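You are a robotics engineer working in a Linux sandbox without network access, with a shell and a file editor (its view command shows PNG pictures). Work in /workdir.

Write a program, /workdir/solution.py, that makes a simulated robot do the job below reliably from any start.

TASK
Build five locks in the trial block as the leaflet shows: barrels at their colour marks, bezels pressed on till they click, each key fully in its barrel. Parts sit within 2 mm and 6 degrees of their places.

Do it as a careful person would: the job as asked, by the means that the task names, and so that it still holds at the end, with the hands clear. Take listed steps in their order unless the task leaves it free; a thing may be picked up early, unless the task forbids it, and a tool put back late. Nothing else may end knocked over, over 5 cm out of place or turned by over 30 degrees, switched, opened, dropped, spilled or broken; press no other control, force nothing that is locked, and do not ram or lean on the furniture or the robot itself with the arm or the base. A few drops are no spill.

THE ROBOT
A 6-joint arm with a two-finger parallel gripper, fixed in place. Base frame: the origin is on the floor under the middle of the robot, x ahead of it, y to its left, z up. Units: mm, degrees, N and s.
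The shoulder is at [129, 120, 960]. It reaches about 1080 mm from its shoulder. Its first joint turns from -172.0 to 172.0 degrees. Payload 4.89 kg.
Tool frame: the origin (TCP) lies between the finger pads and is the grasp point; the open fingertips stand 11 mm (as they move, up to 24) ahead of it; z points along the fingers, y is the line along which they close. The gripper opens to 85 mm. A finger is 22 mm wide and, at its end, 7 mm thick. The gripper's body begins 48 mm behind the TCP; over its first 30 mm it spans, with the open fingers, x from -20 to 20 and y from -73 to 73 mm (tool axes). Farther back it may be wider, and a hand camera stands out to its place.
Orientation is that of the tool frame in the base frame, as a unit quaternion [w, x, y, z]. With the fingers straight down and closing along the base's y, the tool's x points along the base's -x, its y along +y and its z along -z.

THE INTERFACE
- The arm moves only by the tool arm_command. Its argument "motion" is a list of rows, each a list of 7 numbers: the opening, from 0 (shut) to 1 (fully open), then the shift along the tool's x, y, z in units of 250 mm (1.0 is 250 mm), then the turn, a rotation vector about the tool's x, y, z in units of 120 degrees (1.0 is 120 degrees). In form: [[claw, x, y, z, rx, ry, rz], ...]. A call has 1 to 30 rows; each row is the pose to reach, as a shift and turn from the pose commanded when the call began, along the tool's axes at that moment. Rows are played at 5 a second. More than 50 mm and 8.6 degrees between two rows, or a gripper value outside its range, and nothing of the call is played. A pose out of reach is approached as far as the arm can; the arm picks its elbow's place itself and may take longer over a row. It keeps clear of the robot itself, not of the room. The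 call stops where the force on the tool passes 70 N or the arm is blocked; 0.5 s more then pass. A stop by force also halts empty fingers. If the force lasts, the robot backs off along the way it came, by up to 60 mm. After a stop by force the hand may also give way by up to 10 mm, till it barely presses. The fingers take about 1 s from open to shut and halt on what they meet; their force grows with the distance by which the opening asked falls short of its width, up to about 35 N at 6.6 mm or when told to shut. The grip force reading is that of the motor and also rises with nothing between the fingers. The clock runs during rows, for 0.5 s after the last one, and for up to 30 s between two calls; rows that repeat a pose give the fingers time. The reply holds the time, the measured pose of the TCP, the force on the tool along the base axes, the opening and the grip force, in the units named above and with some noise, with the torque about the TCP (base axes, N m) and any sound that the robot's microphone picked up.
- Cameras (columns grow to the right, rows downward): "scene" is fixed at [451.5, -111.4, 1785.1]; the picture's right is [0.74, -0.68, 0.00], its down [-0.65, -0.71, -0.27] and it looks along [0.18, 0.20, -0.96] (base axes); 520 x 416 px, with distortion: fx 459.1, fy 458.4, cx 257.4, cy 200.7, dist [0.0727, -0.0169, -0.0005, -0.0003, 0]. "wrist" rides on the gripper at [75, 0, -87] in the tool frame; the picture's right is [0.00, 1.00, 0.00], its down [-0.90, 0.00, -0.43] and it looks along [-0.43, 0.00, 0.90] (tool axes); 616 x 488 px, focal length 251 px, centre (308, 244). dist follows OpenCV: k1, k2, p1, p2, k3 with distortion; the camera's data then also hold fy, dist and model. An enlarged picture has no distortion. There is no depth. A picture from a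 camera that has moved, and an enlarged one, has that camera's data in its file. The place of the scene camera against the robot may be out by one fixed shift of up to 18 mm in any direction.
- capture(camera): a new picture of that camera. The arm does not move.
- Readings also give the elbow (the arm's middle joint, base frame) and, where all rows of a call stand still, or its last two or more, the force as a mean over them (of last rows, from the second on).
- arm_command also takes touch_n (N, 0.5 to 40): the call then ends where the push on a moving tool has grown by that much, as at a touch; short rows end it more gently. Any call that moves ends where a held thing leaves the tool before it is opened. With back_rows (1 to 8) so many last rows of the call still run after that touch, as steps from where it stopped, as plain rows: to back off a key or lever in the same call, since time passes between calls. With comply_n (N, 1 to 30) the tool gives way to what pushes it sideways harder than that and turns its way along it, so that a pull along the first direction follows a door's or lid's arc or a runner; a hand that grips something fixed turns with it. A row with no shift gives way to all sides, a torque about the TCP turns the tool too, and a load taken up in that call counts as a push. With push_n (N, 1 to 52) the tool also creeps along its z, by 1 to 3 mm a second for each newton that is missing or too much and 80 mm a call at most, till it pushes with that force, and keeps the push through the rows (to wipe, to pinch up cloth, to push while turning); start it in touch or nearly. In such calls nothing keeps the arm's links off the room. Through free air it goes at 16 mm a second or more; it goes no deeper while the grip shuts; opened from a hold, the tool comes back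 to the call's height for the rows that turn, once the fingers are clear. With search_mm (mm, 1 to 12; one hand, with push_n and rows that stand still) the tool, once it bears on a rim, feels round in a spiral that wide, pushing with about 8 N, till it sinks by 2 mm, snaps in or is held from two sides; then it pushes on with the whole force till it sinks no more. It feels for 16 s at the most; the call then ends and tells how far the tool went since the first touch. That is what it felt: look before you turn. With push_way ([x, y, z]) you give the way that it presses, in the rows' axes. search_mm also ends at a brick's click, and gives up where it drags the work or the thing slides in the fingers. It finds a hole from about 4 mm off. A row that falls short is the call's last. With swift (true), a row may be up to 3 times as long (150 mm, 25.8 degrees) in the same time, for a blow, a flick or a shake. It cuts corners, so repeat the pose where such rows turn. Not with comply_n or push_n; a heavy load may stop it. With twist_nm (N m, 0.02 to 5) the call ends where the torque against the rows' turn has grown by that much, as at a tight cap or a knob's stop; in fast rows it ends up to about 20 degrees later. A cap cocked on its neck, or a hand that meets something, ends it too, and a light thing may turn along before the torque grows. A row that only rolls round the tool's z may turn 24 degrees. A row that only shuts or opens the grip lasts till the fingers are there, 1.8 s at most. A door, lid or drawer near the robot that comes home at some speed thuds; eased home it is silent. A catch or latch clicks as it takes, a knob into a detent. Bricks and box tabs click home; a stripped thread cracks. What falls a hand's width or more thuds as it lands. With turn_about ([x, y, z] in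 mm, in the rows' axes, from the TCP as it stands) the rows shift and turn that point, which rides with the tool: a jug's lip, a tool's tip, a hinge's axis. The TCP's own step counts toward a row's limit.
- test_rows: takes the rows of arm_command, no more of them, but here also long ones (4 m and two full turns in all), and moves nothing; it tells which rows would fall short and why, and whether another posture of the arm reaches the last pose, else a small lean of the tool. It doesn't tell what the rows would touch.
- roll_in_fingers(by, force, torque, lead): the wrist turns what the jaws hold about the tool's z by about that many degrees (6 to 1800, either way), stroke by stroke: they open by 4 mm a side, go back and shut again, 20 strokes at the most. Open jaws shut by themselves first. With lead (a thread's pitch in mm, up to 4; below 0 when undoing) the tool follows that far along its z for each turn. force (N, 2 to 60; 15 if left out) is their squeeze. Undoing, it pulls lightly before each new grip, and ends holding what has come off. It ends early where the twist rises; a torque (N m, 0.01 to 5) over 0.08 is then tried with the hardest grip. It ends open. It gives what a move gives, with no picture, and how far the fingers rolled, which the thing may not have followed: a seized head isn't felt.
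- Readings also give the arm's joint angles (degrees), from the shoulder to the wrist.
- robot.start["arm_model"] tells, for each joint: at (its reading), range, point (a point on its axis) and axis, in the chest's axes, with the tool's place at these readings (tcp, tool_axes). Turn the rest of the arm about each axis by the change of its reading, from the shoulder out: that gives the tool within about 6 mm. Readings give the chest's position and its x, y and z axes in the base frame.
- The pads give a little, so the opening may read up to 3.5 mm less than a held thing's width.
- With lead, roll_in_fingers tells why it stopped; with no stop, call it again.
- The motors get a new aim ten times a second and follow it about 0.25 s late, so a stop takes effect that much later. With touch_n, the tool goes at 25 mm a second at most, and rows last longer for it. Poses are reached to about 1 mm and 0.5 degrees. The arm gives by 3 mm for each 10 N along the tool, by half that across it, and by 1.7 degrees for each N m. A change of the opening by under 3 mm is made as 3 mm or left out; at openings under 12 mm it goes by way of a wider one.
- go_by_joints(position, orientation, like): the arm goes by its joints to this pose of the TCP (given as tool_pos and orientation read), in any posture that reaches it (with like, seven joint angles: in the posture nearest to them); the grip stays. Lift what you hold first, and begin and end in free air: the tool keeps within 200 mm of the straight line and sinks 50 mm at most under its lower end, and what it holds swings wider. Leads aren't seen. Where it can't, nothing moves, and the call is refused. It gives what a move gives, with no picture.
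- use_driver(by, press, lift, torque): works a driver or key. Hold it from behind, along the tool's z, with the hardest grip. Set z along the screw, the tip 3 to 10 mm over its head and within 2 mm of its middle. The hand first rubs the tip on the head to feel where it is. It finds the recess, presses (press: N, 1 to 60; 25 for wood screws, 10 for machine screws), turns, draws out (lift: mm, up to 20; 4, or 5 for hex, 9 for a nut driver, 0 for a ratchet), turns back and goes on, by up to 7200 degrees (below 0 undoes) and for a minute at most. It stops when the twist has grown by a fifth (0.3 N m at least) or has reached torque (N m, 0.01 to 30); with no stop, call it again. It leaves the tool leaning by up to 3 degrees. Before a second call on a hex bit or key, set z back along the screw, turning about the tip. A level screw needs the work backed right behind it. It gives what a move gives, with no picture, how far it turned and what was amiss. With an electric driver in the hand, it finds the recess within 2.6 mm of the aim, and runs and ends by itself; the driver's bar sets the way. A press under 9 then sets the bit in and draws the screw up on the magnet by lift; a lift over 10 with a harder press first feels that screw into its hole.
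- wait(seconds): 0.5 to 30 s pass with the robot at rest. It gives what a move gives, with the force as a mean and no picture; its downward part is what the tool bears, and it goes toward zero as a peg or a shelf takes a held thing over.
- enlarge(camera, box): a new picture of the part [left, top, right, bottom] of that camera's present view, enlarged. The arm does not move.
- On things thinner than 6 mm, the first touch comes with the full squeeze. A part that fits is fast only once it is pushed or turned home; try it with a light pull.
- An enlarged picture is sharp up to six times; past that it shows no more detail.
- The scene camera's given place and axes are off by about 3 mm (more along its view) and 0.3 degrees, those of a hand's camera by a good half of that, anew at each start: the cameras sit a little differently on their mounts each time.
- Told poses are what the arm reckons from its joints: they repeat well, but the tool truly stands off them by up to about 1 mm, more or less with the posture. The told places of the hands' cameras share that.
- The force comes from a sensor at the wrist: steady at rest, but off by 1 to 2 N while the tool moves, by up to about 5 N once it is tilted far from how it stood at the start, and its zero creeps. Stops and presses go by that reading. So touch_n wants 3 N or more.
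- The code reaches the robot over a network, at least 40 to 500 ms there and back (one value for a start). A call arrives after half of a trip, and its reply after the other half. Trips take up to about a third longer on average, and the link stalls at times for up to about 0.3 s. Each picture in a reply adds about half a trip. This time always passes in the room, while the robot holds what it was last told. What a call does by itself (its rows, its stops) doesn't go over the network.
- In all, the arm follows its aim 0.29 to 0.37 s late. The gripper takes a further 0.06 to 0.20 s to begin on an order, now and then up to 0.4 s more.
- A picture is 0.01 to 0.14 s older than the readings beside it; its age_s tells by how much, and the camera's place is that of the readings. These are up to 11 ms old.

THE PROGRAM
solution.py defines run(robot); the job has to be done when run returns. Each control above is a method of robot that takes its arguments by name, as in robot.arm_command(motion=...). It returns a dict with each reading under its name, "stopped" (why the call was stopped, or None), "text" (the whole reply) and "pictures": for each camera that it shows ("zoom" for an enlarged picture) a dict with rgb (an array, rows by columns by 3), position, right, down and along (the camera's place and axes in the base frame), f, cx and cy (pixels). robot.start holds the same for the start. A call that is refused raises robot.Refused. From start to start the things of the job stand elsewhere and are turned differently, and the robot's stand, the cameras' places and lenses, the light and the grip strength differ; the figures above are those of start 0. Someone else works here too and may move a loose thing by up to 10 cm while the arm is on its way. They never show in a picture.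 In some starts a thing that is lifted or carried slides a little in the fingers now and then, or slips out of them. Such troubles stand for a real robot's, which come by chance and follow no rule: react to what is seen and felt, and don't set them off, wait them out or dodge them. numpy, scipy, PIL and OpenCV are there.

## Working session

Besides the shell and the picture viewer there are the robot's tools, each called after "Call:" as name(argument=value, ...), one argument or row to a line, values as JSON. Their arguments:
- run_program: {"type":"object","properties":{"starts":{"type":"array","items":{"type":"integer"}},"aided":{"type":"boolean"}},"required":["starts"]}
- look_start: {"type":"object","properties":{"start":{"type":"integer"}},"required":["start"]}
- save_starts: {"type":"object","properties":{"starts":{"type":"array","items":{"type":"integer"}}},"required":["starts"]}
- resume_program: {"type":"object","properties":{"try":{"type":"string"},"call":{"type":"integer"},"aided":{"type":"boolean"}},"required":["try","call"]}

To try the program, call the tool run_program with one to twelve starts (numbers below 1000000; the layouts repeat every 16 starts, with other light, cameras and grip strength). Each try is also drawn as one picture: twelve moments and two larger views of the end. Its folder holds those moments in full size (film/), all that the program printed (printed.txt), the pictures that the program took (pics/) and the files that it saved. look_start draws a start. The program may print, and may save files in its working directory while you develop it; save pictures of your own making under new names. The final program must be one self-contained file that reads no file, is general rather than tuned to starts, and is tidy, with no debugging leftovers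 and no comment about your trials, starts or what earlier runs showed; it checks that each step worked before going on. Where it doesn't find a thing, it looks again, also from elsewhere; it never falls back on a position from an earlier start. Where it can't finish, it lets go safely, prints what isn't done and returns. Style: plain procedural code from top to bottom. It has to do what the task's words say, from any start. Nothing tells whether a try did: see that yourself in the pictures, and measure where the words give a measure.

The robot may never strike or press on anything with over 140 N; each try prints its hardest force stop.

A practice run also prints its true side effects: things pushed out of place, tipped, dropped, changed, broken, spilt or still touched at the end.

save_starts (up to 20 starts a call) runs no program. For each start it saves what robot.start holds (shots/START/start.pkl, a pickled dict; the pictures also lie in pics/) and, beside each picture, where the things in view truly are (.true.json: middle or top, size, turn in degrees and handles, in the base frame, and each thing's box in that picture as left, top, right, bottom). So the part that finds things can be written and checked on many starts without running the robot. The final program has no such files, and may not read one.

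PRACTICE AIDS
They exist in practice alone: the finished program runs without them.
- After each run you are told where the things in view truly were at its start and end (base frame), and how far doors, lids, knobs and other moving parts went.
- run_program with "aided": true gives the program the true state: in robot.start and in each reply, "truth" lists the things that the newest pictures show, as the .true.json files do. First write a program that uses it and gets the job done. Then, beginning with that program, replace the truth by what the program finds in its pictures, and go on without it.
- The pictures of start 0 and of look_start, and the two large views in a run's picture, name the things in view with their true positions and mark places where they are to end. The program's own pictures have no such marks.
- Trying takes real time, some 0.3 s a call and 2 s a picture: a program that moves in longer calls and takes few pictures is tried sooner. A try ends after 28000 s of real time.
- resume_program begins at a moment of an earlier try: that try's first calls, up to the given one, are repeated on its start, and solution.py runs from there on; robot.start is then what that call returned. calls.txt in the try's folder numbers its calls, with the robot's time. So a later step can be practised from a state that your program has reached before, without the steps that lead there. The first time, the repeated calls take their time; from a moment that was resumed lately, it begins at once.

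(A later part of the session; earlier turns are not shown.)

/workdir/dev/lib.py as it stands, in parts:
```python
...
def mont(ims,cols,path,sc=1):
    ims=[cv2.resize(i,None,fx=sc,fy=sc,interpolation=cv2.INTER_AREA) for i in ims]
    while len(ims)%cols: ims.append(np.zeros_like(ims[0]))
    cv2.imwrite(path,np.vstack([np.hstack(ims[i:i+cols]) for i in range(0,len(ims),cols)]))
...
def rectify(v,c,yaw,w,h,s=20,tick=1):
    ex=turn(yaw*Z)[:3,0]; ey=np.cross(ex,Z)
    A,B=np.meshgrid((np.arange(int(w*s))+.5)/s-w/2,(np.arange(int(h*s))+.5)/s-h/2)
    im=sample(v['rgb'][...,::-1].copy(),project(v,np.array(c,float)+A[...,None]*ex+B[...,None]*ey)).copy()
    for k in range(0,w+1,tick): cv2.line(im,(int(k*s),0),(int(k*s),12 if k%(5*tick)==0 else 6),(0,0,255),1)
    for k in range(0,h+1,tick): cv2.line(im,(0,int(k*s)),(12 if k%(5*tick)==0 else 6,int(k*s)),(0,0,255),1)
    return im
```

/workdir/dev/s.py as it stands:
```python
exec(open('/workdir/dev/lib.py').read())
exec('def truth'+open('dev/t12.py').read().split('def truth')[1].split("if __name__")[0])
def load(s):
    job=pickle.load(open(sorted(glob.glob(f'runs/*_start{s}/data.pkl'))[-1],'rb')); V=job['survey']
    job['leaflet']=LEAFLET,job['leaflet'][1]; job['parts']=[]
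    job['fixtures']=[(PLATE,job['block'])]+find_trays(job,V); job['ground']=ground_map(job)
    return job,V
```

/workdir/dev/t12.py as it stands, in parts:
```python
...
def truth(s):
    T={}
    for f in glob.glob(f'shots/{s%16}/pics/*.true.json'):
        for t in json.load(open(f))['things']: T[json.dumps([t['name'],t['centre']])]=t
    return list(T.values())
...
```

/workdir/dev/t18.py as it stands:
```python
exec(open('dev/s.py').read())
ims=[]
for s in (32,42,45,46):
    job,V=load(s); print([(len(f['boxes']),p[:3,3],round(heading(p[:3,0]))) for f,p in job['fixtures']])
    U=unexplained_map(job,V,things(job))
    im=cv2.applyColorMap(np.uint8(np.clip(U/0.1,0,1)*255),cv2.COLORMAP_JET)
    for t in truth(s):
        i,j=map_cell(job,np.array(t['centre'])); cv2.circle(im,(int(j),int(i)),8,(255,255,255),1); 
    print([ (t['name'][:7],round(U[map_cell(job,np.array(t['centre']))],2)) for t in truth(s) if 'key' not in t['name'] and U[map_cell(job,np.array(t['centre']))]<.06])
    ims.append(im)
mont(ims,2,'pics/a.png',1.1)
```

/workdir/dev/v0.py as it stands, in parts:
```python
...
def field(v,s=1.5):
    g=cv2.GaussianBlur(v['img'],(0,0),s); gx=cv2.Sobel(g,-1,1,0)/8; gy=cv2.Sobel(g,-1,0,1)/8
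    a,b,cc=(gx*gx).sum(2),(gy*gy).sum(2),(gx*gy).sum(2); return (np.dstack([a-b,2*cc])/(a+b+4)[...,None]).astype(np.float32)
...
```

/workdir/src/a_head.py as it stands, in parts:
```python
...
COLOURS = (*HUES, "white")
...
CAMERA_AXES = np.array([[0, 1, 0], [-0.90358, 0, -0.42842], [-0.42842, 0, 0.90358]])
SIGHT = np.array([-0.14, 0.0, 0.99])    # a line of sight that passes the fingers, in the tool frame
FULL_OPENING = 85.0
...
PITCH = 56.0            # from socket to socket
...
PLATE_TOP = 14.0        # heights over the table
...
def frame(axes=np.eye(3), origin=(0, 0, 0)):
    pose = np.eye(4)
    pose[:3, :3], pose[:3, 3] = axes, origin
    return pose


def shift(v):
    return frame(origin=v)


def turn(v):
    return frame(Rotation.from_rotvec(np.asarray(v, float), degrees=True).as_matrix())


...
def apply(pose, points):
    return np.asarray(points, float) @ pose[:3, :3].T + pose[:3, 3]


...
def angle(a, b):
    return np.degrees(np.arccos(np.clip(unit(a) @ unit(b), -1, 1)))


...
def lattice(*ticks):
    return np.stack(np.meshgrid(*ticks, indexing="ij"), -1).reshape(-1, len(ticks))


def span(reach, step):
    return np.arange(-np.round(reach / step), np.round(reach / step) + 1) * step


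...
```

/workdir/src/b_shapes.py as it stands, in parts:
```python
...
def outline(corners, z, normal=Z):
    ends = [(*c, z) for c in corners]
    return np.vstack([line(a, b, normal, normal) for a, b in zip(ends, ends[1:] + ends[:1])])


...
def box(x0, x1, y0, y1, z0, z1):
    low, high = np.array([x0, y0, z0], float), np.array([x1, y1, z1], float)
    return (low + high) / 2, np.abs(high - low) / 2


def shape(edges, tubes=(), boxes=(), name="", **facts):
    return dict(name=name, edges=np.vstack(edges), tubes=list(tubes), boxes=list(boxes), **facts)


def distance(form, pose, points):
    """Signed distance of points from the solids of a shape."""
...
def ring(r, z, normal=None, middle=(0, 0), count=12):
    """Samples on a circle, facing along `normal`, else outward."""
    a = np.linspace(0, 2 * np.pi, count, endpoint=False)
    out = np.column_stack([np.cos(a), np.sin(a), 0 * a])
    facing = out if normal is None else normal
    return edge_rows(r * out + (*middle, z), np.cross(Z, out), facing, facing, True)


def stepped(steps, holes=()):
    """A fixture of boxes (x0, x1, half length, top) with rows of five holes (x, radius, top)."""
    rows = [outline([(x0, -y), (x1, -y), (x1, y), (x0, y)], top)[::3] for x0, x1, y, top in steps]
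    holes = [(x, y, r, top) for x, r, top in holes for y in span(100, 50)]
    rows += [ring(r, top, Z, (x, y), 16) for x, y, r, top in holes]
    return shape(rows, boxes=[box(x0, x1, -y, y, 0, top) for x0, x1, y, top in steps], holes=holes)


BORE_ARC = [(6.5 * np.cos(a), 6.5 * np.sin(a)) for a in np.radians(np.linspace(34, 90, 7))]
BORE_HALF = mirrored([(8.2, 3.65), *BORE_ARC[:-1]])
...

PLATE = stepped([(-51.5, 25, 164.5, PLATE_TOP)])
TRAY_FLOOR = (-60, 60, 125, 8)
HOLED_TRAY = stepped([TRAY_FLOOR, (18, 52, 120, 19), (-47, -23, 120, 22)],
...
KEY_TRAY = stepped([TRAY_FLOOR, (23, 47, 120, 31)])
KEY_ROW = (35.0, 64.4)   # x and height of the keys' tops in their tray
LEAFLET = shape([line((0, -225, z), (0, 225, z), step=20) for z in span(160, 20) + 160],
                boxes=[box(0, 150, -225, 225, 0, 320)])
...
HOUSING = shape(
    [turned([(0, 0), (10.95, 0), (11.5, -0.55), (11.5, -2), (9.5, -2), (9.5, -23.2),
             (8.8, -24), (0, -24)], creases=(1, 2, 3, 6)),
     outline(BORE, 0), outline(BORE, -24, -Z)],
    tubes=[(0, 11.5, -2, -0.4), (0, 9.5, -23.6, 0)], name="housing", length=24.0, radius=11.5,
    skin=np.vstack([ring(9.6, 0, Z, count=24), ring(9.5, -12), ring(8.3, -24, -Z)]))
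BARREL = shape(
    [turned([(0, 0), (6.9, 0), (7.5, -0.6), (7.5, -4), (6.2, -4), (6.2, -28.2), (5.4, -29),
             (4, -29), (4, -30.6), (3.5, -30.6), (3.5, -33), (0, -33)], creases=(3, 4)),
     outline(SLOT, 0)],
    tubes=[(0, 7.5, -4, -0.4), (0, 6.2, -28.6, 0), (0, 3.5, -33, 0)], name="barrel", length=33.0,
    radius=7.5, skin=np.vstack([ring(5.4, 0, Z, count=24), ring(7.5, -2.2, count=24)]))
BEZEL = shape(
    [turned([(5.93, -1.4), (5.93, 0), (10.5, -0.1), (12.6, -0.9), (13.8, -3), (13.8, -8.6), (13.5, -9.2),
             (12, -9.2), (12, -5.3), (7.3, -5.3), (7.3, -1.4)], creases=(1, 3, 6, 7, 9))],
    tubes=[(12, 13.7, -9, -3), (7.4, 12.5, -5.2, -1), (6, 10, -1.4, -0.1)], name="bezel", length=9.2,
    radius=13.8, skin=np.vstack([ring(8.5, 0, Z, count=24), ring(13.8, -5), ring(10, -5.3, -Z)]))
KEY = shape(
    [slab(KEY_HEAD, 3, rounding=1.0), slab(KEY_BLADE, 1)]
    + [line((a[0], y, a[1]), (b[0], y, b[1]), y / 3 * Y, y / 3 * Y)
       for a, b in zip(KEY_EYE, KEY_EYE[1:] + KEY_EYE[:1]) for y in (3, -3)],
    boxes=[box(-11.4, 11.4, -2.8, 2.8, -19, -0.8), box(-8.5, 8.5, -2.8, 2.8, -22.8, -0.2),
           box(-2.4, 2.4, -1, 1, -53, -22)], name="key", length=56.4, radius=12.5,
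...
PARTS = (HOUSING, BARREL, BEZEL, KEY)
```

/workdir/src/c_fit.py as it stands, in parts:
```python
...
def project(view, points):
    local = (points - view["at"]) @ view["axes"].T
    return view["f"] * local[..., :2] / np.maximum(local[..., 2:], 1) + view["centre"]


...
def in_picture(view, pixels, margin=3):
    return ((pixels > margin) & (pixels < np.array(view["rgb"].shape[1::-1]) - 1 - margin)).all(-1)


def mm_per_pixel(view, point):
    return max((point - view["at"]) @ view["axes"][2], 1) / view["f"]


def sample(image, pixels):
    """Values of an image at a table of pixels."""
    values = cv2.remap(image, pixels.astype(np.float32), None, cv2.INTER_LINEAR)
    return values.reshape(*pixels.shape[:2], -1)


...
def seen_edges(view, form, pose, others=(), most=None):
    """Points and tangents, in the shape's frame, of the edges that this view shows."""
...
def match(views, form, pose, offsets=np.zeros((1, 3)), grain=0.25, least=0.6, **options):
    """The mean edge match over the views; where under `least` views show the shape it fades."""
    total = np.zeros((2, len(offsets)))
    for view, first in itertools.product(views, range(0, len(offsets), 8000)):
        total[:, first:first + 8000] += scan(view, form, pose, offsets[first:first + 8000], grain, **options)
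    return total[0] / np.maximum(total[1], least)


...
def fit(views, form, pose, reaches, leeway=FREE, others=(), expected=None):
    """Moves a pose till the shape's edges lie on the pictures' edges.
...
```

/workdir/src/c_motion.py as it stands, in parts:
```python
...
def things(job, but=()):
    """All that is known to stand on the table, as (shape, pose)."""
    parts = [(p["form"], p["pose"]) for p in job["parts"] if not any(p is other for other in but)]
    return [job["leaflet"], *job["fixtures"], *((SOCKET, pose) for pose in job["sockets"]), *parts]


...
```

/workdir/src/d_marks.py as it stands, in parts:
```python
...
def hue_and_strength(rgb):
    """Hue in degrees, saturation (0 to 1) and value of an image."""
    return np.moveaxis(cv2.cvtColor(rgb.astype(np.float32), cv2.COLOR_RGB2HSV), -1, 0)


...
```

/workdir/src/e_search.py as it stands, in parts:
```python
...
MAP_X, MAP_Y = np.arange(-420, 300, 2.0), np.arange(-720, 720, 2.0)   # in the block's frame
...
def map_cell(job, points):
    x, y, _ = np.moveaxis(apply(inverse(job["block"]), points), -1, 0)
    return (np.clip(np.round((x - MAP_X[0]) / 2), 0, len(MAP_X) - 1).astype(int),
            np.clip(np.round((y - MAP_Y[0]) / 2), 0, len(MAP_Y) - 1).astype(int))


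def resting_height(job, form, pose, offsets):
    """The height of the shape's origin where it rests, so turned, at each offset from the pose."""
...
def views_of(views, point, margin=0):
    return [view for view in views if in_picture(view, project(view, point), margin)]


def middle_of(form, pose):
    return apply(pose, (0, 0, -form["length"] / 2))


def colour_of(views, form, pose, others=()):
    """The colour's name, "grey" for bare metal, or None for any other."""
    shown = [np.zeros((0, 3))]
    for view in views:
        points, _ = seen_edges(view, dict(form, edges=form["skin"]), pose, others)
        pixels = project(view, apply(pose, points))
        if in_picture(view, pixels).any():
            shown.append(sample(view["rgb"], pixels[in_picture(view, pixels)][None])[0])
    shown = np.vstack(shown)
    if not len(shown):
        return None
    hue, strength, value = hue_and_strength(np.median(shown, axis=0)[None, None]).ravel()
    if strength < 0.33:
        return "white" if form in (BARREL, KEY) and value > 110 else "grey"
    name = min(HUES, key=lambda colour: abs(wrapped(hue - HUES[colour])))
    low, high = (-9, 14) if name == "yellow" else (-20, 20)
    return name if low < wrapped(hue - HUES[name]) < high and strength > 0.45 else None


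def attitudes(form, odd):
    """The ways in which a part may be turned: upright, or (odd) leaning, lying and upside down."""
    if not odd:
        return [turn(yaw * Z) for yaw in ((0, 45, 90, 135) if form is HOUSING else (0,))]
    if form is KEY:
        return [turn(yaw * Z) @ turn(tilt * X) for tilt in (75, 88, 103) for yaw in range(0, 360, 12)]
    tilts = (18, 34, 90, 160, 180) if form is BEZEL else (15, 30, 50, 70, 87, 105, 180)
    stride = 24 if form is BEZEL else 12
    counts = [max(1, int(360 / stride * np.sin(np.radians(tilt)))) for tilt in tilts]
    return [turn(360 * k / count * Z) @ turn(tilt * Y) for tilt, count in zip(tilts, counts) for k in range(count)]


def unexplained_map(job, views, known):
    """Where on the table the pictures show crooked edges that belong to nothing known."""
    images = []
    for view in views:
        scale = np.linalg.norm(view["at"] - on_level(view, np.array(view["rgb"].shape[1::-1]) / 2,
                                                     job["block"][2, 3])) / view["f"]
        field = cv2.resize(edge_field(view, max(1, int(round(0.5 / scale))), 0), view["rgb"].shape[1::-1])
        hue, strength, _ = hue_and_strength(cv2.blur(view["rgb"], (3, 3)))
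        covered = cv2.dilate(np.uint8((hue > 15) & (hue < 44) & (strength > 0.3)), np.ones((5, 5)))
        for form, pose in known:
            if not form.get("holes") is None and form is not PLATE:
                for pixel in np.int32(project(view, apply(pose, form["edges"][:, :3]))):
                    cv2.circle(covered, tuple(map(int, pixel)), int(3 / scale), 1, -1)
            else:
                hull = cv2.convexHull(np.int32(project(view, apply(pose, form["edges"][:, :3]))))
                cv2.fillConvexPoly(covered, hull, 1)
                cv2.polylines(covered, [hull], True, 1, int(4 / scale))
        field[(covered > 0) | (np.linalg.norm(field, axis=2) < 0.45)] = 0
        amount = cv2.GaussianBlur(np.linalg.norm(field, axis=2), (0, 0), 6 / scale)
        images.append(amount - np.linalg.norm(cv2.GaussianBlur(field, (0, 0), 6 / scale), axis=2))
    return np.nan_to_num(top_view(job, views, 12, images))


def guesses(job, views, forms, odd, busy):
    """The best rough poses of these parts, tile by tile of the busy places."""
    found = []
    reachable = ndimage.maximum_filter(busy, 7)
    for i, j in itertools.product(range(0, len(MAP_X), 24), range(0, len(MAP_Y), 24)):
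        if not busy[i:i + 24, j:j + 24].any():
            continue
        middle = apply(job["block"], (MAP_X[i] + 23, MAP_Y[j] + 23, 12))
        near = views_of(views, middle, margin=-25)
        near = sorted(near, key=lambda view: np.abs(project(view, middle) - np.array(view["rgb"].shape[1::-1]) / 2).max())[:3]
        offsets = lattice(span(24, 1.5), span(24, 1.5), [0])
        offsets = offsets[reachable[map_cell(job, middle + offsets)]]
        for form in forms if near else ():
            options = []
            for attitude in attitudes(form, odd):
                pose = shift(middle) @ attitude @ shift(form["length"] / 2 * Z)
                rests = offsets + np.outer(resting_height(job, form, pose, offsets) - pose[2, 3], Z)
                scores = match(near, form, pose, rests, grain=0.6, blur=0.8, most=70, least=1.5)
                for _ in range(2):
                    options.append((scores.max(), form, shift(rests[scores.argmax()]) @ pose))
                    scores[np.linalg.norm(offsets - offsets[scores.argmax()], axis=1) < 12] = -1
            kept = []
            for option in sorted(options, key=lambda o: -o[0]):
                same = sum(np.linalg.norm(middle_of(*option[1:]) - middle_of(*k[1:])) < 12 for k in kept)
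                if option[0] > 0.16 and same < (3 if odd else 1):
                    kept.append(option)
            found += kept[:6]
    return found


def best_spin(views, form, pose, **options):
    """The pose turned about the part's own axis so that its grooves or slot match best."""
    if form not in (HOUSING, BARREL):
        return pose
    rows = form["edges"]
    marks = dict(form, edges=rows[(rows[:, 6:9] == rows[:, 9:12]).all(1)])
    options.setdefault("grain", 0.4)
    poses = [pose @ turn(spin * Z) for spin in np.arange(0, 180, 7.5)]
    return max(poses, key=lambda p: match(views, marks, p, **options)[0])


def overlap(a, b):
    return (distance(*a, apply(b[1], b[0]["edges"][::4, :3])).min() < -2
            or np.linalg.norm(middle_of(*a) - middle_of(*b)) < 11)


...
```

View /workdir/pics/a.png

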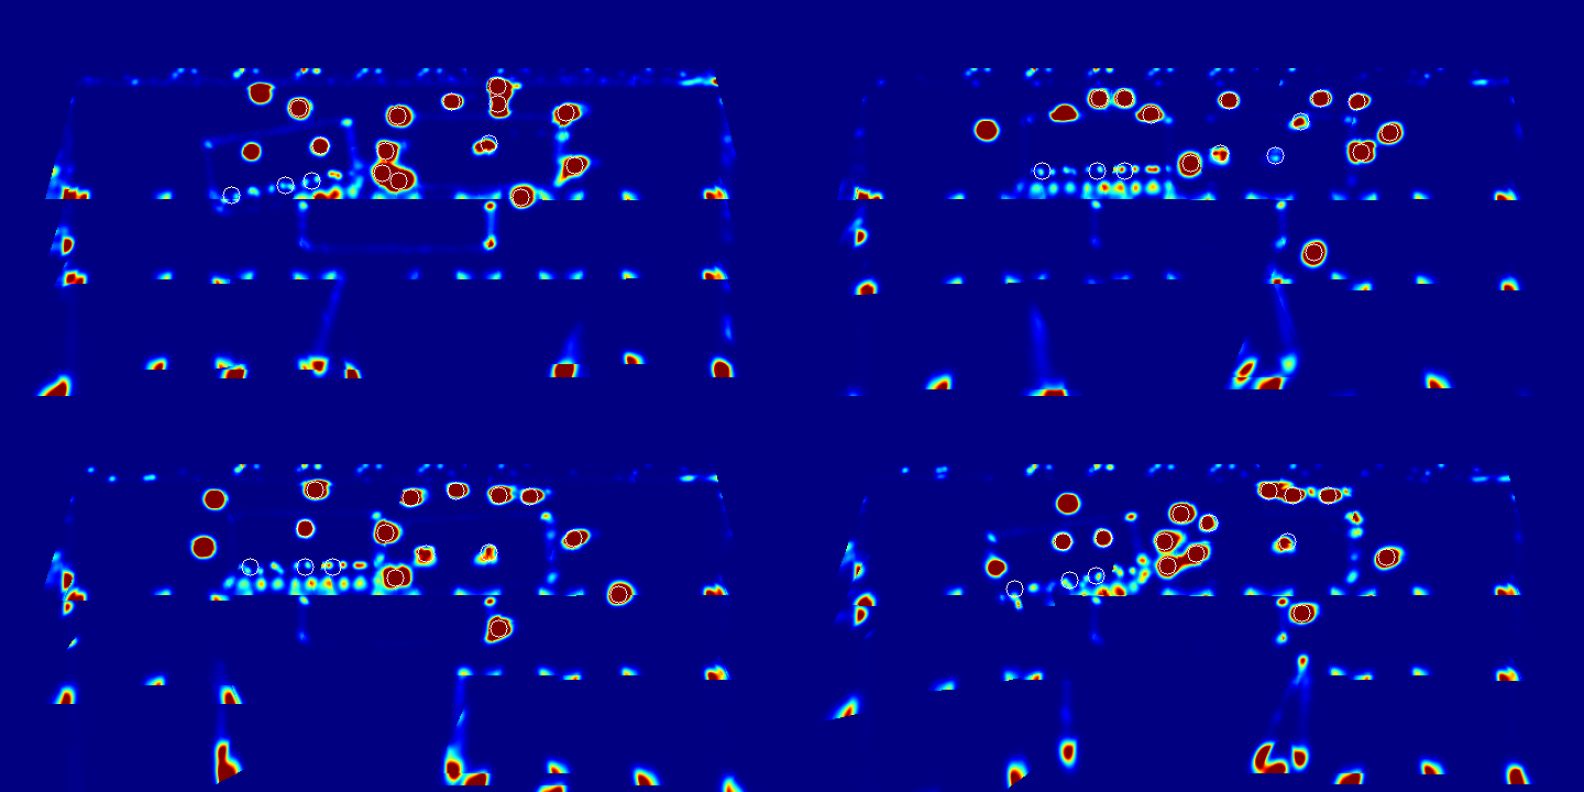

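```bash
cd /workdir && python - <<'E'
s=open('src/a_head.py').read()
s=s.replace("np.array([-0.14, 0.0, 0.99]) ","np.array([-0.08, 0.0, 1.0]) ")
open('src/a_head.py','w').write(s)
s=open('dev/s.py').read()
s=s.replace("    job['leaflet']=LEAFLET","    for v in V: v['rgb']=v['rgb'][:470] if s<47 else v['rgb']\n    job['leaflet']=LEAFLET")
open('dev/s.py','w').write(s)
E
cat > dev/t19.py <<'E'
exec(open('dev/s.py').read())
job,V=load(35); v=V[10]
im=rectify(v,apply(job['block'],(-15,130,14)),90,100,100,8,2); v=V[9]; 
v=min(V,key=lambda v:np.linalg.norm(project(v,apply(job['block'],(-15,150,14)))-[308,244]))
im=rectify(v,apply(job['block'],(-15,130,14)),90,100,100,7,2); im2=rectify(v,apply(job['block'],(-15,130,18)),90,100,100,7,2)
mont([im,im2],2,'pics/a.png')
E
python dev/t19.py
```

```text
(no output)
```

View /workdir/pics/a.png

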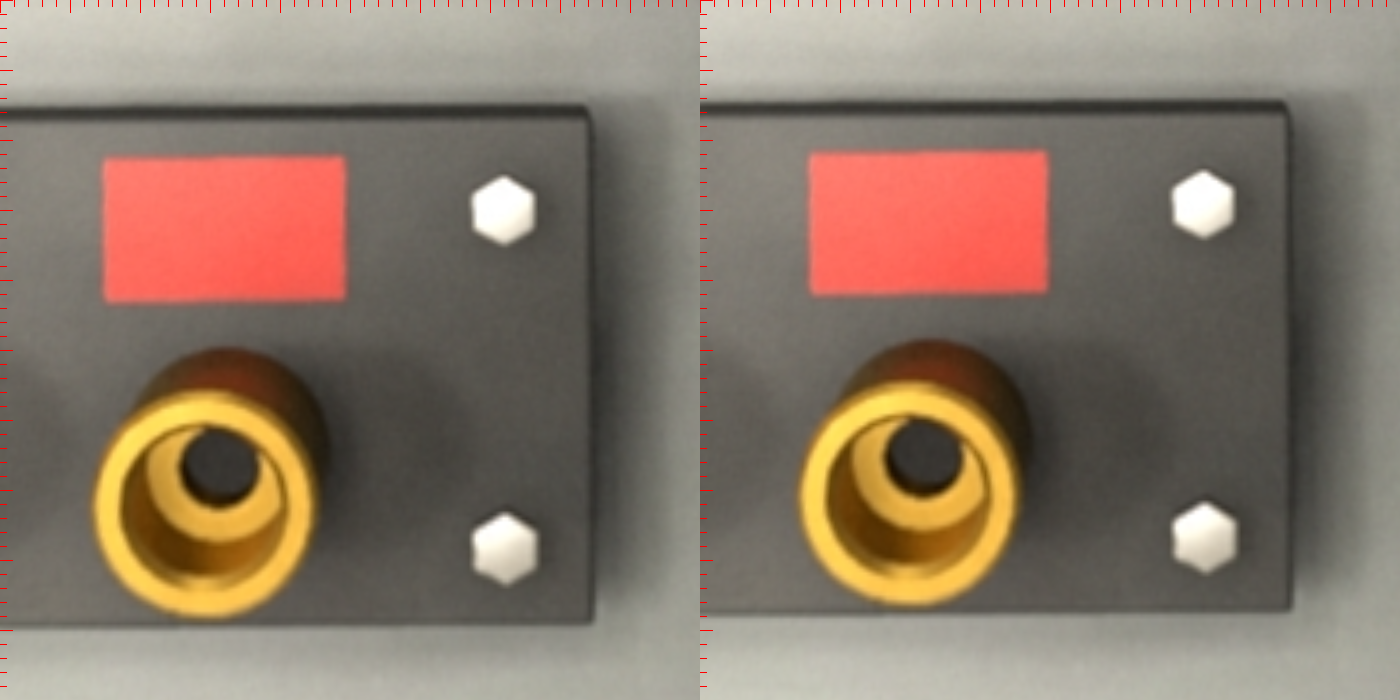

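```bash
cd /workdir && python - <<'E'
s=open('src/b_shapes.py').read()
a=s.index('def stepped'); b=s.index('BORE_ARC =')
s=s[:a]+'''def rectangle(x0, x1, y0, y1, z):
    return outline([(x0, y0), (x1, y0), (x1, y1), (x0, y1)], z)[::3]


def stepped(steps, holes=(), trim=()):
    """A fixture of boxes (x0, x1, half length, top) with rows of five holes (x, radius, top)."""
    holes = [(x, y, r, top) for x, r, top in holes for y in span(100, 50)]
    rows = [rectangle(x0, x1, -y, y, top) for x0, x1, y, top in steps]
    rows += [ring(r, top, Z, (x, y), 16) for x, y, r, top in holes]
    return shape([*rows, *trim], boxes=[box(x0, x1, -y, y, 0, top) for x0, x1, y, top in steps], holes=holes)


'''+s[b:]
s=s.replace('''PLATE = stepped([(-51.5, 25, 164.5, PLATE_TOP)])
''','''MARKS = [rectangle(-42.5, -22, y - 17, y + 17, PLATE_TOP) for y in span(2 * PITCH, PITCH)]
BOLTS = [ring(4.5, PLATE_TOP + 2, Z, middle) for middle in lattice((-36, 12), (-152, 152))]
PLATE = stepped([(-48.5, 24.5, 164.5, PLATE_TOP)], trim=MARKS + BOLTS)
''')
open('src/b_shapes.py','w').write(s)
s=open('src/e_search.py').read()
a=s.index('        hue, strength, _ = hue_and_strength(cv2.blur'); b=s.index('        field[(covered > 0)')
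s=s[:a]+'''        covered = np.zeros(field.shape[:2], np.uint8)
        for form, pose in known:
            pixels = np.int32(project(view, apply(pose, form["edges"][:, :3])))
            if "holes" in form:
                feet = np.int32(project(view, apply(pose, form["edges"][:, :3] - 7 * Z)))
                cv2.polylines(covered, np.stack([pixels, feet], 1), False, 1, int(4.5 / scale))
            else:
                cv2.fillConvexPoly(covered, cv2.convexHull(pixels), 1)
                cv2.polylines(covered, [cv2.convexHull(pixels)], True, 1, int(5 / scale))
'''+s[b:]
open('src/e_search.py','w').write(s)
E
python dev/t18.py
```

```text
[(1, array([814.86, -59.58, 740.57]), 0), (3, array([669.53, 104.7 , 740.67]), 0), (2, array([ 696.26, -267.05,  740.89]), 10)]
[]
[(1, array([915.17, -11.16, 740.18]), 0), (3, array([770.25, 153.82, 740.48]), 0), (2, array([ 770.33, -176.44,  740.28]), 0)]
[]
[(1, array([ 914.65, -110.1 ,  739.51]), 0), (3, array([777.8 ,  37.92, 739.89]), 2), (2, array([ 769.76, -275.08,  739.75]), 0)]
[]
[(1, array([ 914.39, -161.12,  740.64]), 0), (3, array([769.84,   4.19, 740.74]), 0), (2, array([ 793.06, -383.9 ,  740.79]), 10)]
[]
```

View /workdir/pics/a.png

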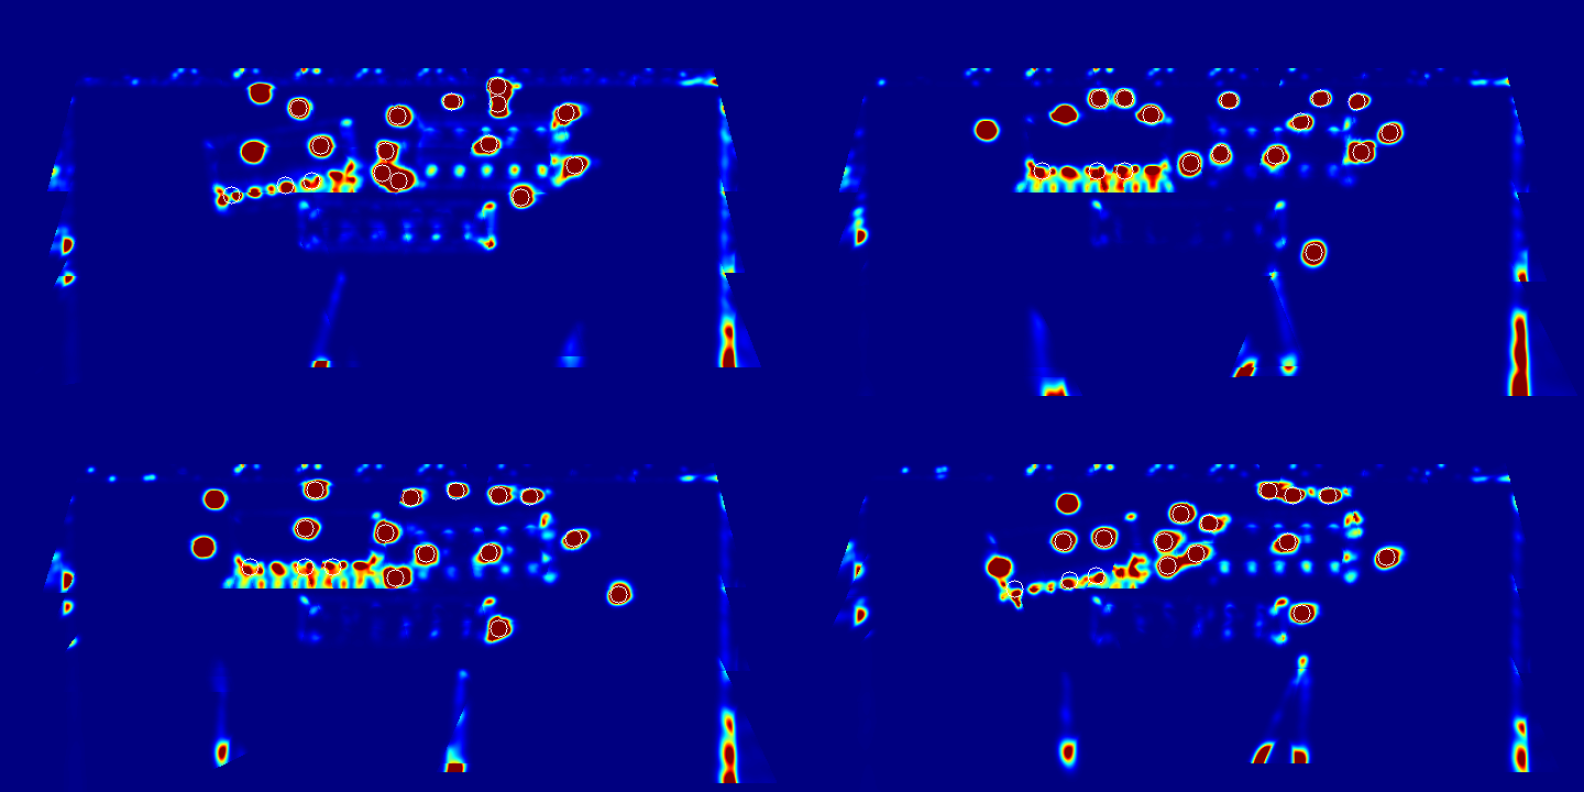

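```bash
cd /workdir && python - <<'E'
s=open('src/e_search.py').read()
a=s.index('def guesses'); b=s.index('def best_spin')
s=s[:a]+s[b:]
a=s.index('def overlap')
s=s[:a]+'''def refined(job, views, form, pose, leeway, but=()):
    """A part that is roughly at this pose, fitted to the views: its form, pose, colour and score."""
    others = [thing for thing in things(job, but) if thing[0] is not LEAFLET]
    fine = min(mm_per_pixel(view, pose[:3, 3]) for view in views) < 0.3
    start = pose
    pose = best_spin(views, form, fit(views, form, pose, (2, 1.5, 1.2), leeway, others), others=others)
    pose = fit(views, form, pose, (1.2, 0.9, 0.7, 0.5, 0.35)[:5 if fine else 3], leeway, others,
               frame(pose[:3, :3], start[:3, 3]))
    score = match(views, form, pose, grain=0.3 if fine else 0.5, least=min(len(views) - 0.2, 1.3), others=others)[0]
    colour = colour_of(views, form, pose, others)
    likely = colour in COLOURS if form in (BARREL, KEY) else colour == "grey"
    return dict(form=form, pose=pose, colour=colour, score=score * (1 if likely else 0.5), place=None)


def explain(job, views, point, forms, odd):
    """The part that fits best round a point on the table."""
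    views = sorted(views_of(views, point, -20), key=lambda view: np.abs(
        project(view, point) - np.array(view["rgb"].shape[1::-1]) / 2).max())[:3]
    parts = []
    for form in forms if views else ():
        offsets, guesses = lattice(*[span(24 if form is KEY else 13.5, 1.5)] * 2, [0]), []
        for attitude in attitudes(form, odd):
            pose = shift(point) @ attitude @ shift(form["length"] / 2 * Z)
            rests = offsets + np.outer(resting_height(job, form, pose, offsets) - pose[2, 3], Z)
            scores = match(views, form, pose, rests, grain=0.6, blur=0.8, most=110, least=1.3)
            guesses.append((scores.max(), shift(rests[scores.argmax()]) @ pose))
        for _, pose in sorted(guesses, key=lambda guess: -guess[0])[:4 if odd else 1]:
            leeway = (3, 3, 2, 10, 10, 30) if odd or form is BEZEL else (3, 3, 1, 2, 2, 30)
            parts.append(refined(job, views, form, pose, leeway))
    parts = [part for part in parts if not any(overlap(part, other) for other in job["parts"])]
    return max(parts, key=lambda part: part["score"], default=None)


def overlap(a, b):
    depth = distance(a["form"], a["pose"], apply(b["pose"], b["form"]["edges"][::4, :3])).min()
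    return depth < -2.5 or np.linalg.norm(middle_of(a["form"], a["pose"]) - middle_of(b["form"], b["pose"])) < 11


def lacking(job):
    """The forms of which fewer than five are known for sure."""
    sure = [part for part in job["parts"] if part["score"] > 0.35]
    return [form for form in PARTS if 5 > len(
        {part["colour"] if form in (BARREL, KEY) else id(part) for part in sure if part["form"] is form})]


def search(job, views):
    """Adds the parts that the views show to the known ones: first the upright, then any others."""
    for tray, pose in job["fixtures"]:
        for y in span(100, 50) if tray is KEY_TRAY else ():
            slot = pose @ shift((KEY_ROW[0], y, KEY_ROW[1])) @ turn(90 * Z)
            near = views_of(views, middle_of(KEY, slot))
            key = refined(job, near, KEY, slot, (1, 1, 0.5, 2, 2, 2)) if near else None
            if key and key["score"] > 0.3 and not any(overlap(key, other) for other in job["parts"]):
                job["parts"].append(key)
    for odd in (False, True):
        busy = unexplained_map(job, views, things(job)) if lacking(job) else np.zeros((1, 1))
        while busy.max() > 0.07 and (not odd or lacking(job)):
            i, j = np.unravel_index(busy.argmax(), busy.shape)
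            point = apply(job["block"], (MAP_X[i], MAP_Y[j], 12))
            part = explain(job, views, point, lacking(job) if odd else PARTS[:3], odd)
            if VERBOSE: print('   peak',odd,round(busy.max(),2),point.round(),part and (part['form']['name'],part['colour'],round(part['score'],2),round(angle(part['pose'][:3,2],Z))))
            busy[max(i - 6, 0):i + 7, max(j - 6, 0):j + 7] = 0
            if part and part["score"] > (0.28 if odd else 0.45):
                job["parts"].append(part)
                i, j = map_cell(job, apply(part["pose"], part["form"]["edges"][::5, :3]))
                busy[max(i.min() - 2, 0):i.max() + 3, max(j.min() - 2, 0):j.max() + 3] = 0
'''
open('src/e_search.py','w').write(s)
s=open('dev/s.py').read()
s=s.replace("def load(s)","""VERBOSE=False
def report(s,P,full=False):
    T=truth(s); used=set(); L={}
    for p in sorted(P,key=lambda p:p['form']['name']):
        m=middle_of(p['form'],p['pose']); k=min(range(len(T)),key=lambda k:np.linalg.norm(m-T[k]['centre'])); t=T[k]; e=m-t['centre']
        ok=np.linalg.norm(e)<12; tilt=angle(p['pose'][:3,2],Z)
        if ok: used.add(k)
        L.setdefault(p['form']['name'],[]).append(f"{p['colour'][0] if p['colour'] else '-'}{p['score']:.2f}"+(f'/{tilt:.0f}' if tilt>8 else '')+('' if ok else '?'))
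        bad=ok and (p['form']['name'] not in t['name'] or np.abs(e).max()>2.5 or abs(tilt-t.get('tilt',0))>8)
        if bad or full or (not ok and p['form'] not in (BEZEL,KEY)): print(f"  {p['form']['name']:8}{p['colour']}{p['score']:.2f}",m.round(0),'tilt %.0f'%tilt,('| %s'%t['name'],e.round(1),t.get('tilt')) if ok else '')
    print('  ',' | '.join(k+' '+' '.join(v) for k,v in L.items()))
    for k,t in enumerate(T):
        if k not in used and 'leaflet' not in t['name']: print('  MISSED',t['name'],t['centre'],t.get('tilt'))
def load(s)""")
open('dev/s.py','w').write(s)
E
cat > dev/t20.py <<'E'
exec(open('dev/s.py').read())
VERBOSE='-v' in sys.argv
for s in [int(a) for a in sys.argv[1:] if a!='-v']:
    job,V=load(s); t=time.time(); search(job,V); print(s,'%.0f s'%(time.time()-t)); report(s,job['parts'])
E
export OMP_NUM_THREADS=1 OPENBLAS_NUM_THREADS=1; python dev/t20.py 42 -v
```

```text
   peak False 0.58 [677.  63. 752.] ('barrel', 'red', np.float64(0.84), 0)
   peak False 0.56 [ 669. -173.  752.] ('bezel', 'grey', np.float64(0.59), 4)
   peak False 0.56 [676. 231. 752.] ('barrel', 'blue', np.float64(0.83), 0)
   peak False 0.51 [740. 353. 752.] ('housing', 'grey', np.float64(0.66), 1)
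   peak False 0.51 [775.  49. 752.] ('barrel', 'green', np.float64(0.77), 1)
   peak False 0.51 [676. 297. 752.] ('barrel', 'yellow', np.float64(0.79), 2)
   peak False 0.5 [697. -79. 752.] ('bezel', 'grey', np.float64(0.54), 11)
   peak False 0.5 [ 697. -235.  752.] ('bezel', 'grey', np.float64(0.75), 24)
   peak False 0.49 [ 727. -375.  752.] ('bezel', 'grey', np.float64(0.62), 3)
   peak False 0.49 [772. 309. 752.] ('bezel', 'grey', np.float64(0.21), 11)
   peak False 0.49 [ 669. -129.  752.] ('bezel', 'grey', np.float64(0.56), 1)
   peak False 0.47 [954. 211. 752.] ('housing', 'grey', np.float64(0.7), 2)
   peak False 0.45 [797.  -9. 752.] ('housing', 'grey', np.float64(0.71), 1)
   peak False 0.34 [772. 293. 752.] ('bezel', 'grey', np.float64(0.21), 6)
   peak False 0.33 [771. 145. 752.] ('housing', 'grey', np.float64(0.77), 1)
   peak False 0.32 [715. 195. 752.] ('barrel', 'white', np.float64(0.72), 0)
   peak False 0.26 [1167.   92.  752.] ('bezel', 'grey', np.float64(0.09), 7)
   peak False 0.26 [758. 315. 752.] ('bezel', 'grey', np.float64(0.22), 12)
   peak False 0.25 [1214.  592.  752.] ('bezel', None, np.float64(0.08), 9)
   peak False 0.23 [1200.  592.  752.] ('bezel', None, np.float64(0.08), 6)
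   peak False 0.23 [678. 311. 752.] ('bezel', 'grey', np.float64(0.21), 2)
   peak False 0.21 [761.  49. 752.] ('bezel', None, np.float64(0.09), 9)
   peak False 0.2 [673.  49. 752.] ('bezel', 'grey', np.float64(0.19), 12)
   peak False 0.2 [738. 371. 752.] None
   peak False 0.18 [ 805. -233.  752.] ('barrel', 'white', np.float64(0.14), 1)
   peak False 0.18 [720. 209. 752.] ('barrel', None, np.float64(0.11), 2)
   peak False 0.18 [972. 217. 752.] ('bezel', 'grey', np.float64(0.05), 5)
   peak False 0.17 [954. 233. 752.] None
   peak False 0.17 [1142.  592.  752.] ('bezel', None, np.float64(0.06), 8)
   peak False 0.17 [674. 215. 752.] ('bezel', 'grey', np.float64(0.05), 11)
   peak False 0.17 [1186.  592.  752.] ('bezel', None, np.float64(0.08), 6)
   peak False 0.16 [1006.  599.  752.] ('bezel', None, np.float64(0.11), 6)
   peak False 0.16 [786. 311. 752.] ('bezel', 'grey', np.float64(0.21), 5)
   peak False 0.16 [758. 291. 752.] ('bezel', 'grey', np.float64(0.21), 11)
   peak False 0.15 [ 924. -607.  752.] ('housing', 'grey', np.float64(0.12), 1)
   peak False 0.15 [677.  77. 752.] ('bezel', 'grey', np.float64(0.24), 16)
   peak False 0.14 [1094.  593.  752.] ('bezel', None, np.float64(0.06), 5)
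   peak False 0.14 [674. 245. 752.] ('bezel', 'grey', np.float64(0.11), 15)
   peak False 0.14 [1156.  594.  752.] ('bezel', None, np.float64(0.06), 8)
   peak False 0.14 [793.   9. 752.] None
   peak False 0.14 [1128.  593.  752.] ('housing', None, np.float64(0.07), 1)
   peak False 0.14 [ 705. -257.  752.] ('barrel', None, np.float64(0.04), 1)
   peak False 0.14 [786. 291. 752.] ('bezel', 'grey', np.float64(0.21), 8)
   peak False 0.13 [772. 323. 752.] ('barrel', 'white', np.float64(0.13), 2)
   peak False 0.13 [ 703. -217.  752.] None
   peak False 0.13 [ 705. -101.  752.] ('barrel', None, np.float64(0.05), 1)
   peak False 0.13 [1179.   78.  752.] ('bezel', 'grey', np.float64(0.09), 7)
   peak False 0.13 [781. 165. 752.] None
   peak False 0.13 [705. -61. 752.] None
   peak False 0.12 [775.  33. 752.] ('bezel', None, np.float64(0.08), 9)
   peak False 0.12 [775.  -7. 752.] None
   peak False 0.12 [1108.  595.  752.] ('bezel', None, np.float64(0.06), 5)
   peak False 0.12 [742. 337. 752.] None
   peak False 0.12 [811.  -9. 752.] None
   peak False 0.12 [ 809. -219.  752.] ('barrel', 'white', np.float64(0.12), 2)
   peak False 0.12 [717. 179. 752.] None
   peak False 0.11 [1213. -244.  752.] ('bezel', 'grey', np.float64(0.1), 2)
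   peak False 0.11 [779.  63. 752.] ('bezel', None, np.float64(0.05), 7)
   peak False 0.11 [1172.  594.  752.] ('bezel', None, np.float64(0.06), 8)
   peak False 0.11 [1213. -260.  752.] ('housing', 'grey', np.float64(0.15), 0)
   peak False 0.11 [1080.  591.  752.] ('housing', None, np.float64(0.07), 0)
   peak False 0.11 [1161.  170.  752.] ('bezel', 'grey', np.float64(0.07), 3)
   peak False 0.1 [ 795. -297.  752.] ('barrel', 'white', np.float64(0.1), 4)
   peak False 0.1 [781. 129. 752.] ('bezel', None, np.float64(0.05), 12)
   peak False 0.1 [936. 221. 752.] None
   peak False 0.1 [1208.  578.  752.] ('bezel', 'grey', np.float64(0.06), 6)
   peak False 0.1 [789.  45. 752.] ('bezel', None, np.float64(0.11), 5)
   peak False 0.1 [ 619. -291.  752.] ('bezel', 'grey', np.float64(0.07), 11)
   peak False 0.09 [754. 353. 752.] None
   peak False 0.09 [791. -27. 752.] ('bezel', 'grey', np.float64(0.14), 7)
   peak False 0.09 [1163.  106.  752.] ('housing', 'grey', np.float64(0.08), 0)
   peak False 0.09 [1194.  578.  752.] ('bezel', 'grey', np.float64(0.06), 4)
   peak False 0.09 [795. 143. 752.] None
   peak False 0.08 [ 619. -179.  752.] ('bezel', 'grey', np.float64(0.06), 13)
   peak False 0.08 [958. 197. 752.] ('bezel', 'grey', np.float64(0.07), 13)
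   peak False 0.08 [724. 371. 752.] None
   peak False 0.08 [992. 597. 752.] ('housing', None, np.float64(0.09), 1)
   peak False 0.08 [805. -85. 752.] None
   peak False 0.08 [761. 159. 752.] None
   peak False 0.08 [663.  63. 752.] ('bezel', 'grey', np.float64(0.21), 11)
   peak False 0.08 [644. 571. 752.] ('bezel', 'grey', np.float64(0.21), 10)
   peak False 0.08 [720. 357. 752.] None
   peak False 0.07 [ 819. -233.  752.] ('barrel', 'white', np.float64(0.08), 1)
   peak False 0.07 [997. 141. 752.] ('barrel', 'white', np.float64(0.27), 0)
   peak False 0.07 [662. 231. 752.] ('bezel', 'grey', np.float64(0.15), 7)
   peak False 0.07 [972. 203. 752.] None
   peak False 0.07 [ 731. -359.  752.] None
   peak True 0.49 [772. 309. 752.] ('housing', 'grey', np.float64(0.4), 85)
   peak True 0.26 [1167.   92.  752.] ('key', 'white', np.float64(0.11), 104)
   peak True 0.25 [1214.  592.  752.] ('key', None, np.float64(0.15), 74)
   peak True 0.23 [1200.  592.  752.] ('key', None, np.float64(0.16), 88)
   peak True 0.21 [678. 307. 752.] None
   peak True 0.18 [ 805. -233.  752.] ('key', None, np.float64(0.05), 93)
   peak True 0.18 [762. 323. 752.] ('key', 'white', np.float64(0.12), 80)
   peak True 0.17 [1142.  592.  752.] ('key', 'white', np.float64(0.2), 106)
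   peak True 0.17 [1186.  592.  752.] ('key', None, np.float64(0.15), 88)
   peak True 0.16 [1006.  599.  752.] ('key', None, np.float64(0.14), 72)
   peak True 0.15 [ 924. -607.  752.] ('key', 'white', np.float64(0.19), 71)
   peak True 0.14 [1094.  593.  752.] ('key', None, np.float64(0.15), 70)
   peak True 0.14 [1156.  594.  752.] ('key', None, np.float64(0.17), 88)
   peak True 0.14 [770. 283. 752.] ('key', None, np.float64(0.1), 89)
   peak True 0.14 [1128.  593.  752.] ('key', 'white', np.float64(0.2), 107)
   peak True 0.14 [776. 323. 752.] ('key', 'grey', np.float64(0.06), 101)
   peak True 0.13 [1179.   78.  752.] ('key', 'grey', np.float64(0.06), 107)
   peak True 0.12 [1108.  595.  752.] ('key', None, np.float64(0.16), 88)
   peak True 0.12 [710. 203. 752.] ('key', 'white', np.float64(0.07), 75)
   peak True 0.12 [756. 309. 752.] ('key', 'white', np.float64(0.18), 79)
   peak True 0.12 [ 809. -219.  752.] ('key', None, np.float64(0.04), 84)
   peak True 0.12 [756. 293. 752.] ('key', 'white', np.float64(0.18), 79)
   peak True 0.12 [670. 237. 752.] None
   peak True 0.11 [1213. -244.  752.] ('key', 'white', np.float64(0.17), 107)
   peak True 0.11 [1172.  594.  752.] ('key', None, np.float64(0.17), 88)
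   peak True 0.11 [1213. -260.  752.] ('key', 'white', np.float64(0.17), 78)
   peak True 0.11 [1080.  591.  752.] ('key', None, np.float64(0.15), 72)
   peak True 0.11 [1161.  170.  752.] ('key', 'white', np.float64(0.1), 87)
   peak True 0.1 [ 795. -297.  752.] ('key', 'white', np.float64(0.19), 88)
   peak True 0.1 [1208.  578.  752.] ('key', None, np.float64(0.17), 73)
   peak True 0.1 [ 619. -291.  752.] ('key', 'white', np.float64(0.14), 96)
   peak True 0.09 [1163.  106.  752.] ('key', 'grey', np.float64(0.06), 76)
   peak True 0.09 [1194.  578.  752.] ('key', None, np.float64(0.13), 75)
   peak True 0.09 [736. 369. 752.] ('key', 'grey', np.float64(0.05), 101)
   peak True 0.08 [ 619. -179.  752.] ('key', 'white', np.float64(0.12), 93)
   peak True 0.08 [761.  49. 752.] ('key', None, np.float64(0.08), 98)
   peak True 0.08 [992. 597. 752.] ('key', None, np.float64(0.12), 72)
   peak True 0.08 [805. -85. 752.] ('key', 'white', np.float64(0.13), 74)
   peak True 0.08 [784. 283. 752.] ('key', 'white', np.float64(0.14), 89)
   peak True 0.08 [781. 165. 752.] ('key', None, np.float64(0.12), 76)
   peak True 0.08 [644. 571. 752.] ('key', 'white', np.float64(0.08), 72)
   peak True 0.08 [724. 207. 752.] ('key', None, np.float64(0.07), 83)
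   peak True 0.08 [954. 231. 752.] None
   peak True 0.07 [ 819. -233.  752.] ('key', None, np.float64(0.03), 89)
   peak True 0.07 [997. 141. 752.] ('key', 'white', np.float64(0.25), 96)
   peak True 0.07 [671.  69. 752.] None
42 97 s
  bezel   grey0.54 [701. -80. 751.] tilt 11 ('| chrome bezel', array([-1.8, -1.4,  1.3]), 24)
   barrel r0.84 b0.83 g0.77 y0.79 w0.72 | bezel g0.59 g0.54/11 g0.75/24? g0.62? g0.56 | housing g0.66 g0.70 g0.71 g0.77 g0.40/85 | key y0.59 r0.66 -0.35 b0.59?
```

```bash
cd /workdir && python - <<'E'
s=open('src/e_search.py').read()
a=s.index('    for odd in (False, True):')
s=s[:a]+'''    for odd, least in ((False, 0.2), (True, 0.2), (False, 0.08), (True, 0.08)):
        busy = unexplained_map(job, views, things(job)) if lacking(job) else np.zeros((1, 1))
        while busy.max() > least and lacking(job):
            i, j = np.unravel_index(busy.argmax(), busy.shape)
            point = apply(job["block"], (MAP_X[i], MAP_Y[j], 12))
            part = explain(job, views, point, lacking(job) if odd else PARTS[:3], odd)
            if VERBOSE: print('   peak',odd,round(busy.max(),2),point.round(),part and (part['form']['name'],part['colour'],round(part['score'],2),round(angle(part['pose'][:3,2],Z))))
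            if part and part["score"] > (0.3 if odd else 0.45):
                job["parts"].append(part)
                i, j = map_cell(job, apply(part["pose"], part["form"]["edges"][::5, :3]))
                busy[max(i.min() - 4, 0):i.max() + 5, max(j.min() - 4, 0):j.max() + 5] = 0
            i, j = map_cell(job, point)
            busy[max(i - 8, 0):i + 9, max(j - 8, 0):j + 9] = 0
'''
s=s.replace('''    if not odd:
        return [turn(yaw * Z) for yaw in ((0, 45, 90, 135) if form is HOUSING else (0,))]
    if form is KEY:
        return [turn(yaw * Z) @ turn(tilt * X) for tilt in (75, 88, 103) for yaw in range(0, 360, 12)]
    tilts = (18, 34, 90, 160, 180) if form is BEZEL else (15, 30, 50, 70, 87, 105, 180)
    stride = 24 if form is BEZEL else 12
''','''    if form is KEY:
        return [turn(yaw * Z) @ turn(tilt * X) for tilt in (75, 88, 103) for yaw in range(0, 360, 12)]
    if form is BEZEL:
        tilts, stride = (0, 15, 25, 36, 90, 160, 180) if odd else (0, 24), 18 if odd else 12
    elif odd:
        tilts, stride = (0, 15, 30, 50, 70, 87, 105, 180), 12
    else:
        return [turn(yaw * Z) for yaw in (0, 45, 90, 135)]
''')
s=s.replace("[:4 if odd else 1]:","[:4 if odd else 2 if form is BEZEL else 1]:")
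s=s.replace('''    if strength < 0.33:
        return "white" if form in (BARREL, KEY) and value > 110 else "grey"
''','''    if VERBOSE and form is KEY: print('col',hue,strength,value)
    if strength < 0.33:
        return "white" if form in (BARREL, KEY) and value > 110 else "grey"
''')
open('src/e_search.py','w').write(s)
E
cat > dev/t21.py <<'E'
exec(open('dev/s.py').read())
for s in (32,35,36,39,41,42,45,46):
    job,V=load(s); out=[]
    for tray, pose in job["fixtures"]:
        for y in span(100, 50) if tray is KEY_TRAY else ():
            slot = pose @ shift((KEY_ROW[0], y, KEY_ROW[1])) @ turn(90 * Z)
            near = views_of(V, middle_of(KEY, slot))
            key = refined(job, near, KEY, slot, (1, 1, 0.5, 2, 2, 2))
            cols=[]
            for v in near:
                P,_=seen_edges(v,dict(KEY,edges=KEY['skin']),key['pose']); q=project(v,apply(key['pose'],P)); q=q[in_picture(v,q)]
                if len(q): cols.append(sample(v['rgb'],q[None])[0])
            h=hue_and_strength(np.median(np.vstack(cols),axis=0)[None,None]).ravel()
            out.append(f"{key['colour']} {key['score']:.2f} ({h[0]:.0f} {h[1]:.2f} {h[2]:.0f})")
    print(s,out)
E
export OMP_NUM_THREADS=1 OPENBLAS_NUM_THREADS=1; python dev/t21.py
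```

```text
32 ['yellow 0.41 (50 0.69 238)', 'white 0.59 (50 0.01 247)', 'red 0.84 (3 0.65 231)', 'green 0.66 (128 0.49 154)', 'None 0.26 (230 0.41 151)']
35 ['yellow 0.55 (41 0.61 218)', 'white 0.28 (42 0.08 246)', 'red 0.58 (5 0.68 214)', 'green 0.61 (128 0.51 164)', 'blue 0.52 (224 0.54 208)']
36 ['yellow 0.57 (47 0.73 191)', 'white 0.35 (60 0.04 182)', 'red 0.58 (4 0.68 134)', 'green 0.69 (128 0.54 112)', 'blue 0.66 (213 0.62 165)']
39 ['yellow 0.42 (50 0.64 242)', 'white 0.41 (39 0.03 245)', 'red 0.32 (5 0.65 181)', 'green 0.59 (127 0.49 186)', 'blue 0.80 (225 0.60 238)']
41 ['yellow 0.56 (62 0.45 246)', 'white 0.56 (54 0.07 226)', 'red 0.63 (1 0.62 247)', 'green 0.72 (134 0.53 227)', 'blue 0.63 (222 0.55 198)']
42 ['yellow 0.59 (51 0.63 226)', 'white 0.27 (49 0.06 224)', 'red 0.66 (6 0.65 176)', 'None 0.35 (116 0.38 145)', 'blue 0.59 (223 0.55 183)']
45 ['yellow 0.68 (45 0.58 206)', 'white 0.38 (81 0.03 226)', 'red 0.57 (5 0.67 180)', 'green 0.67 (124 0.48 155)', 'blue 0.54 (223 0.58 193)']
46 ['yellow 0.35 (49 0.79 228)', 'white 0.55 (38 0.10 246)', 'red 0.58 (5 0.64 229)', 'green 0.66 (113 0.56 130)', 'None 0.33 (231 0.44 156)']
```

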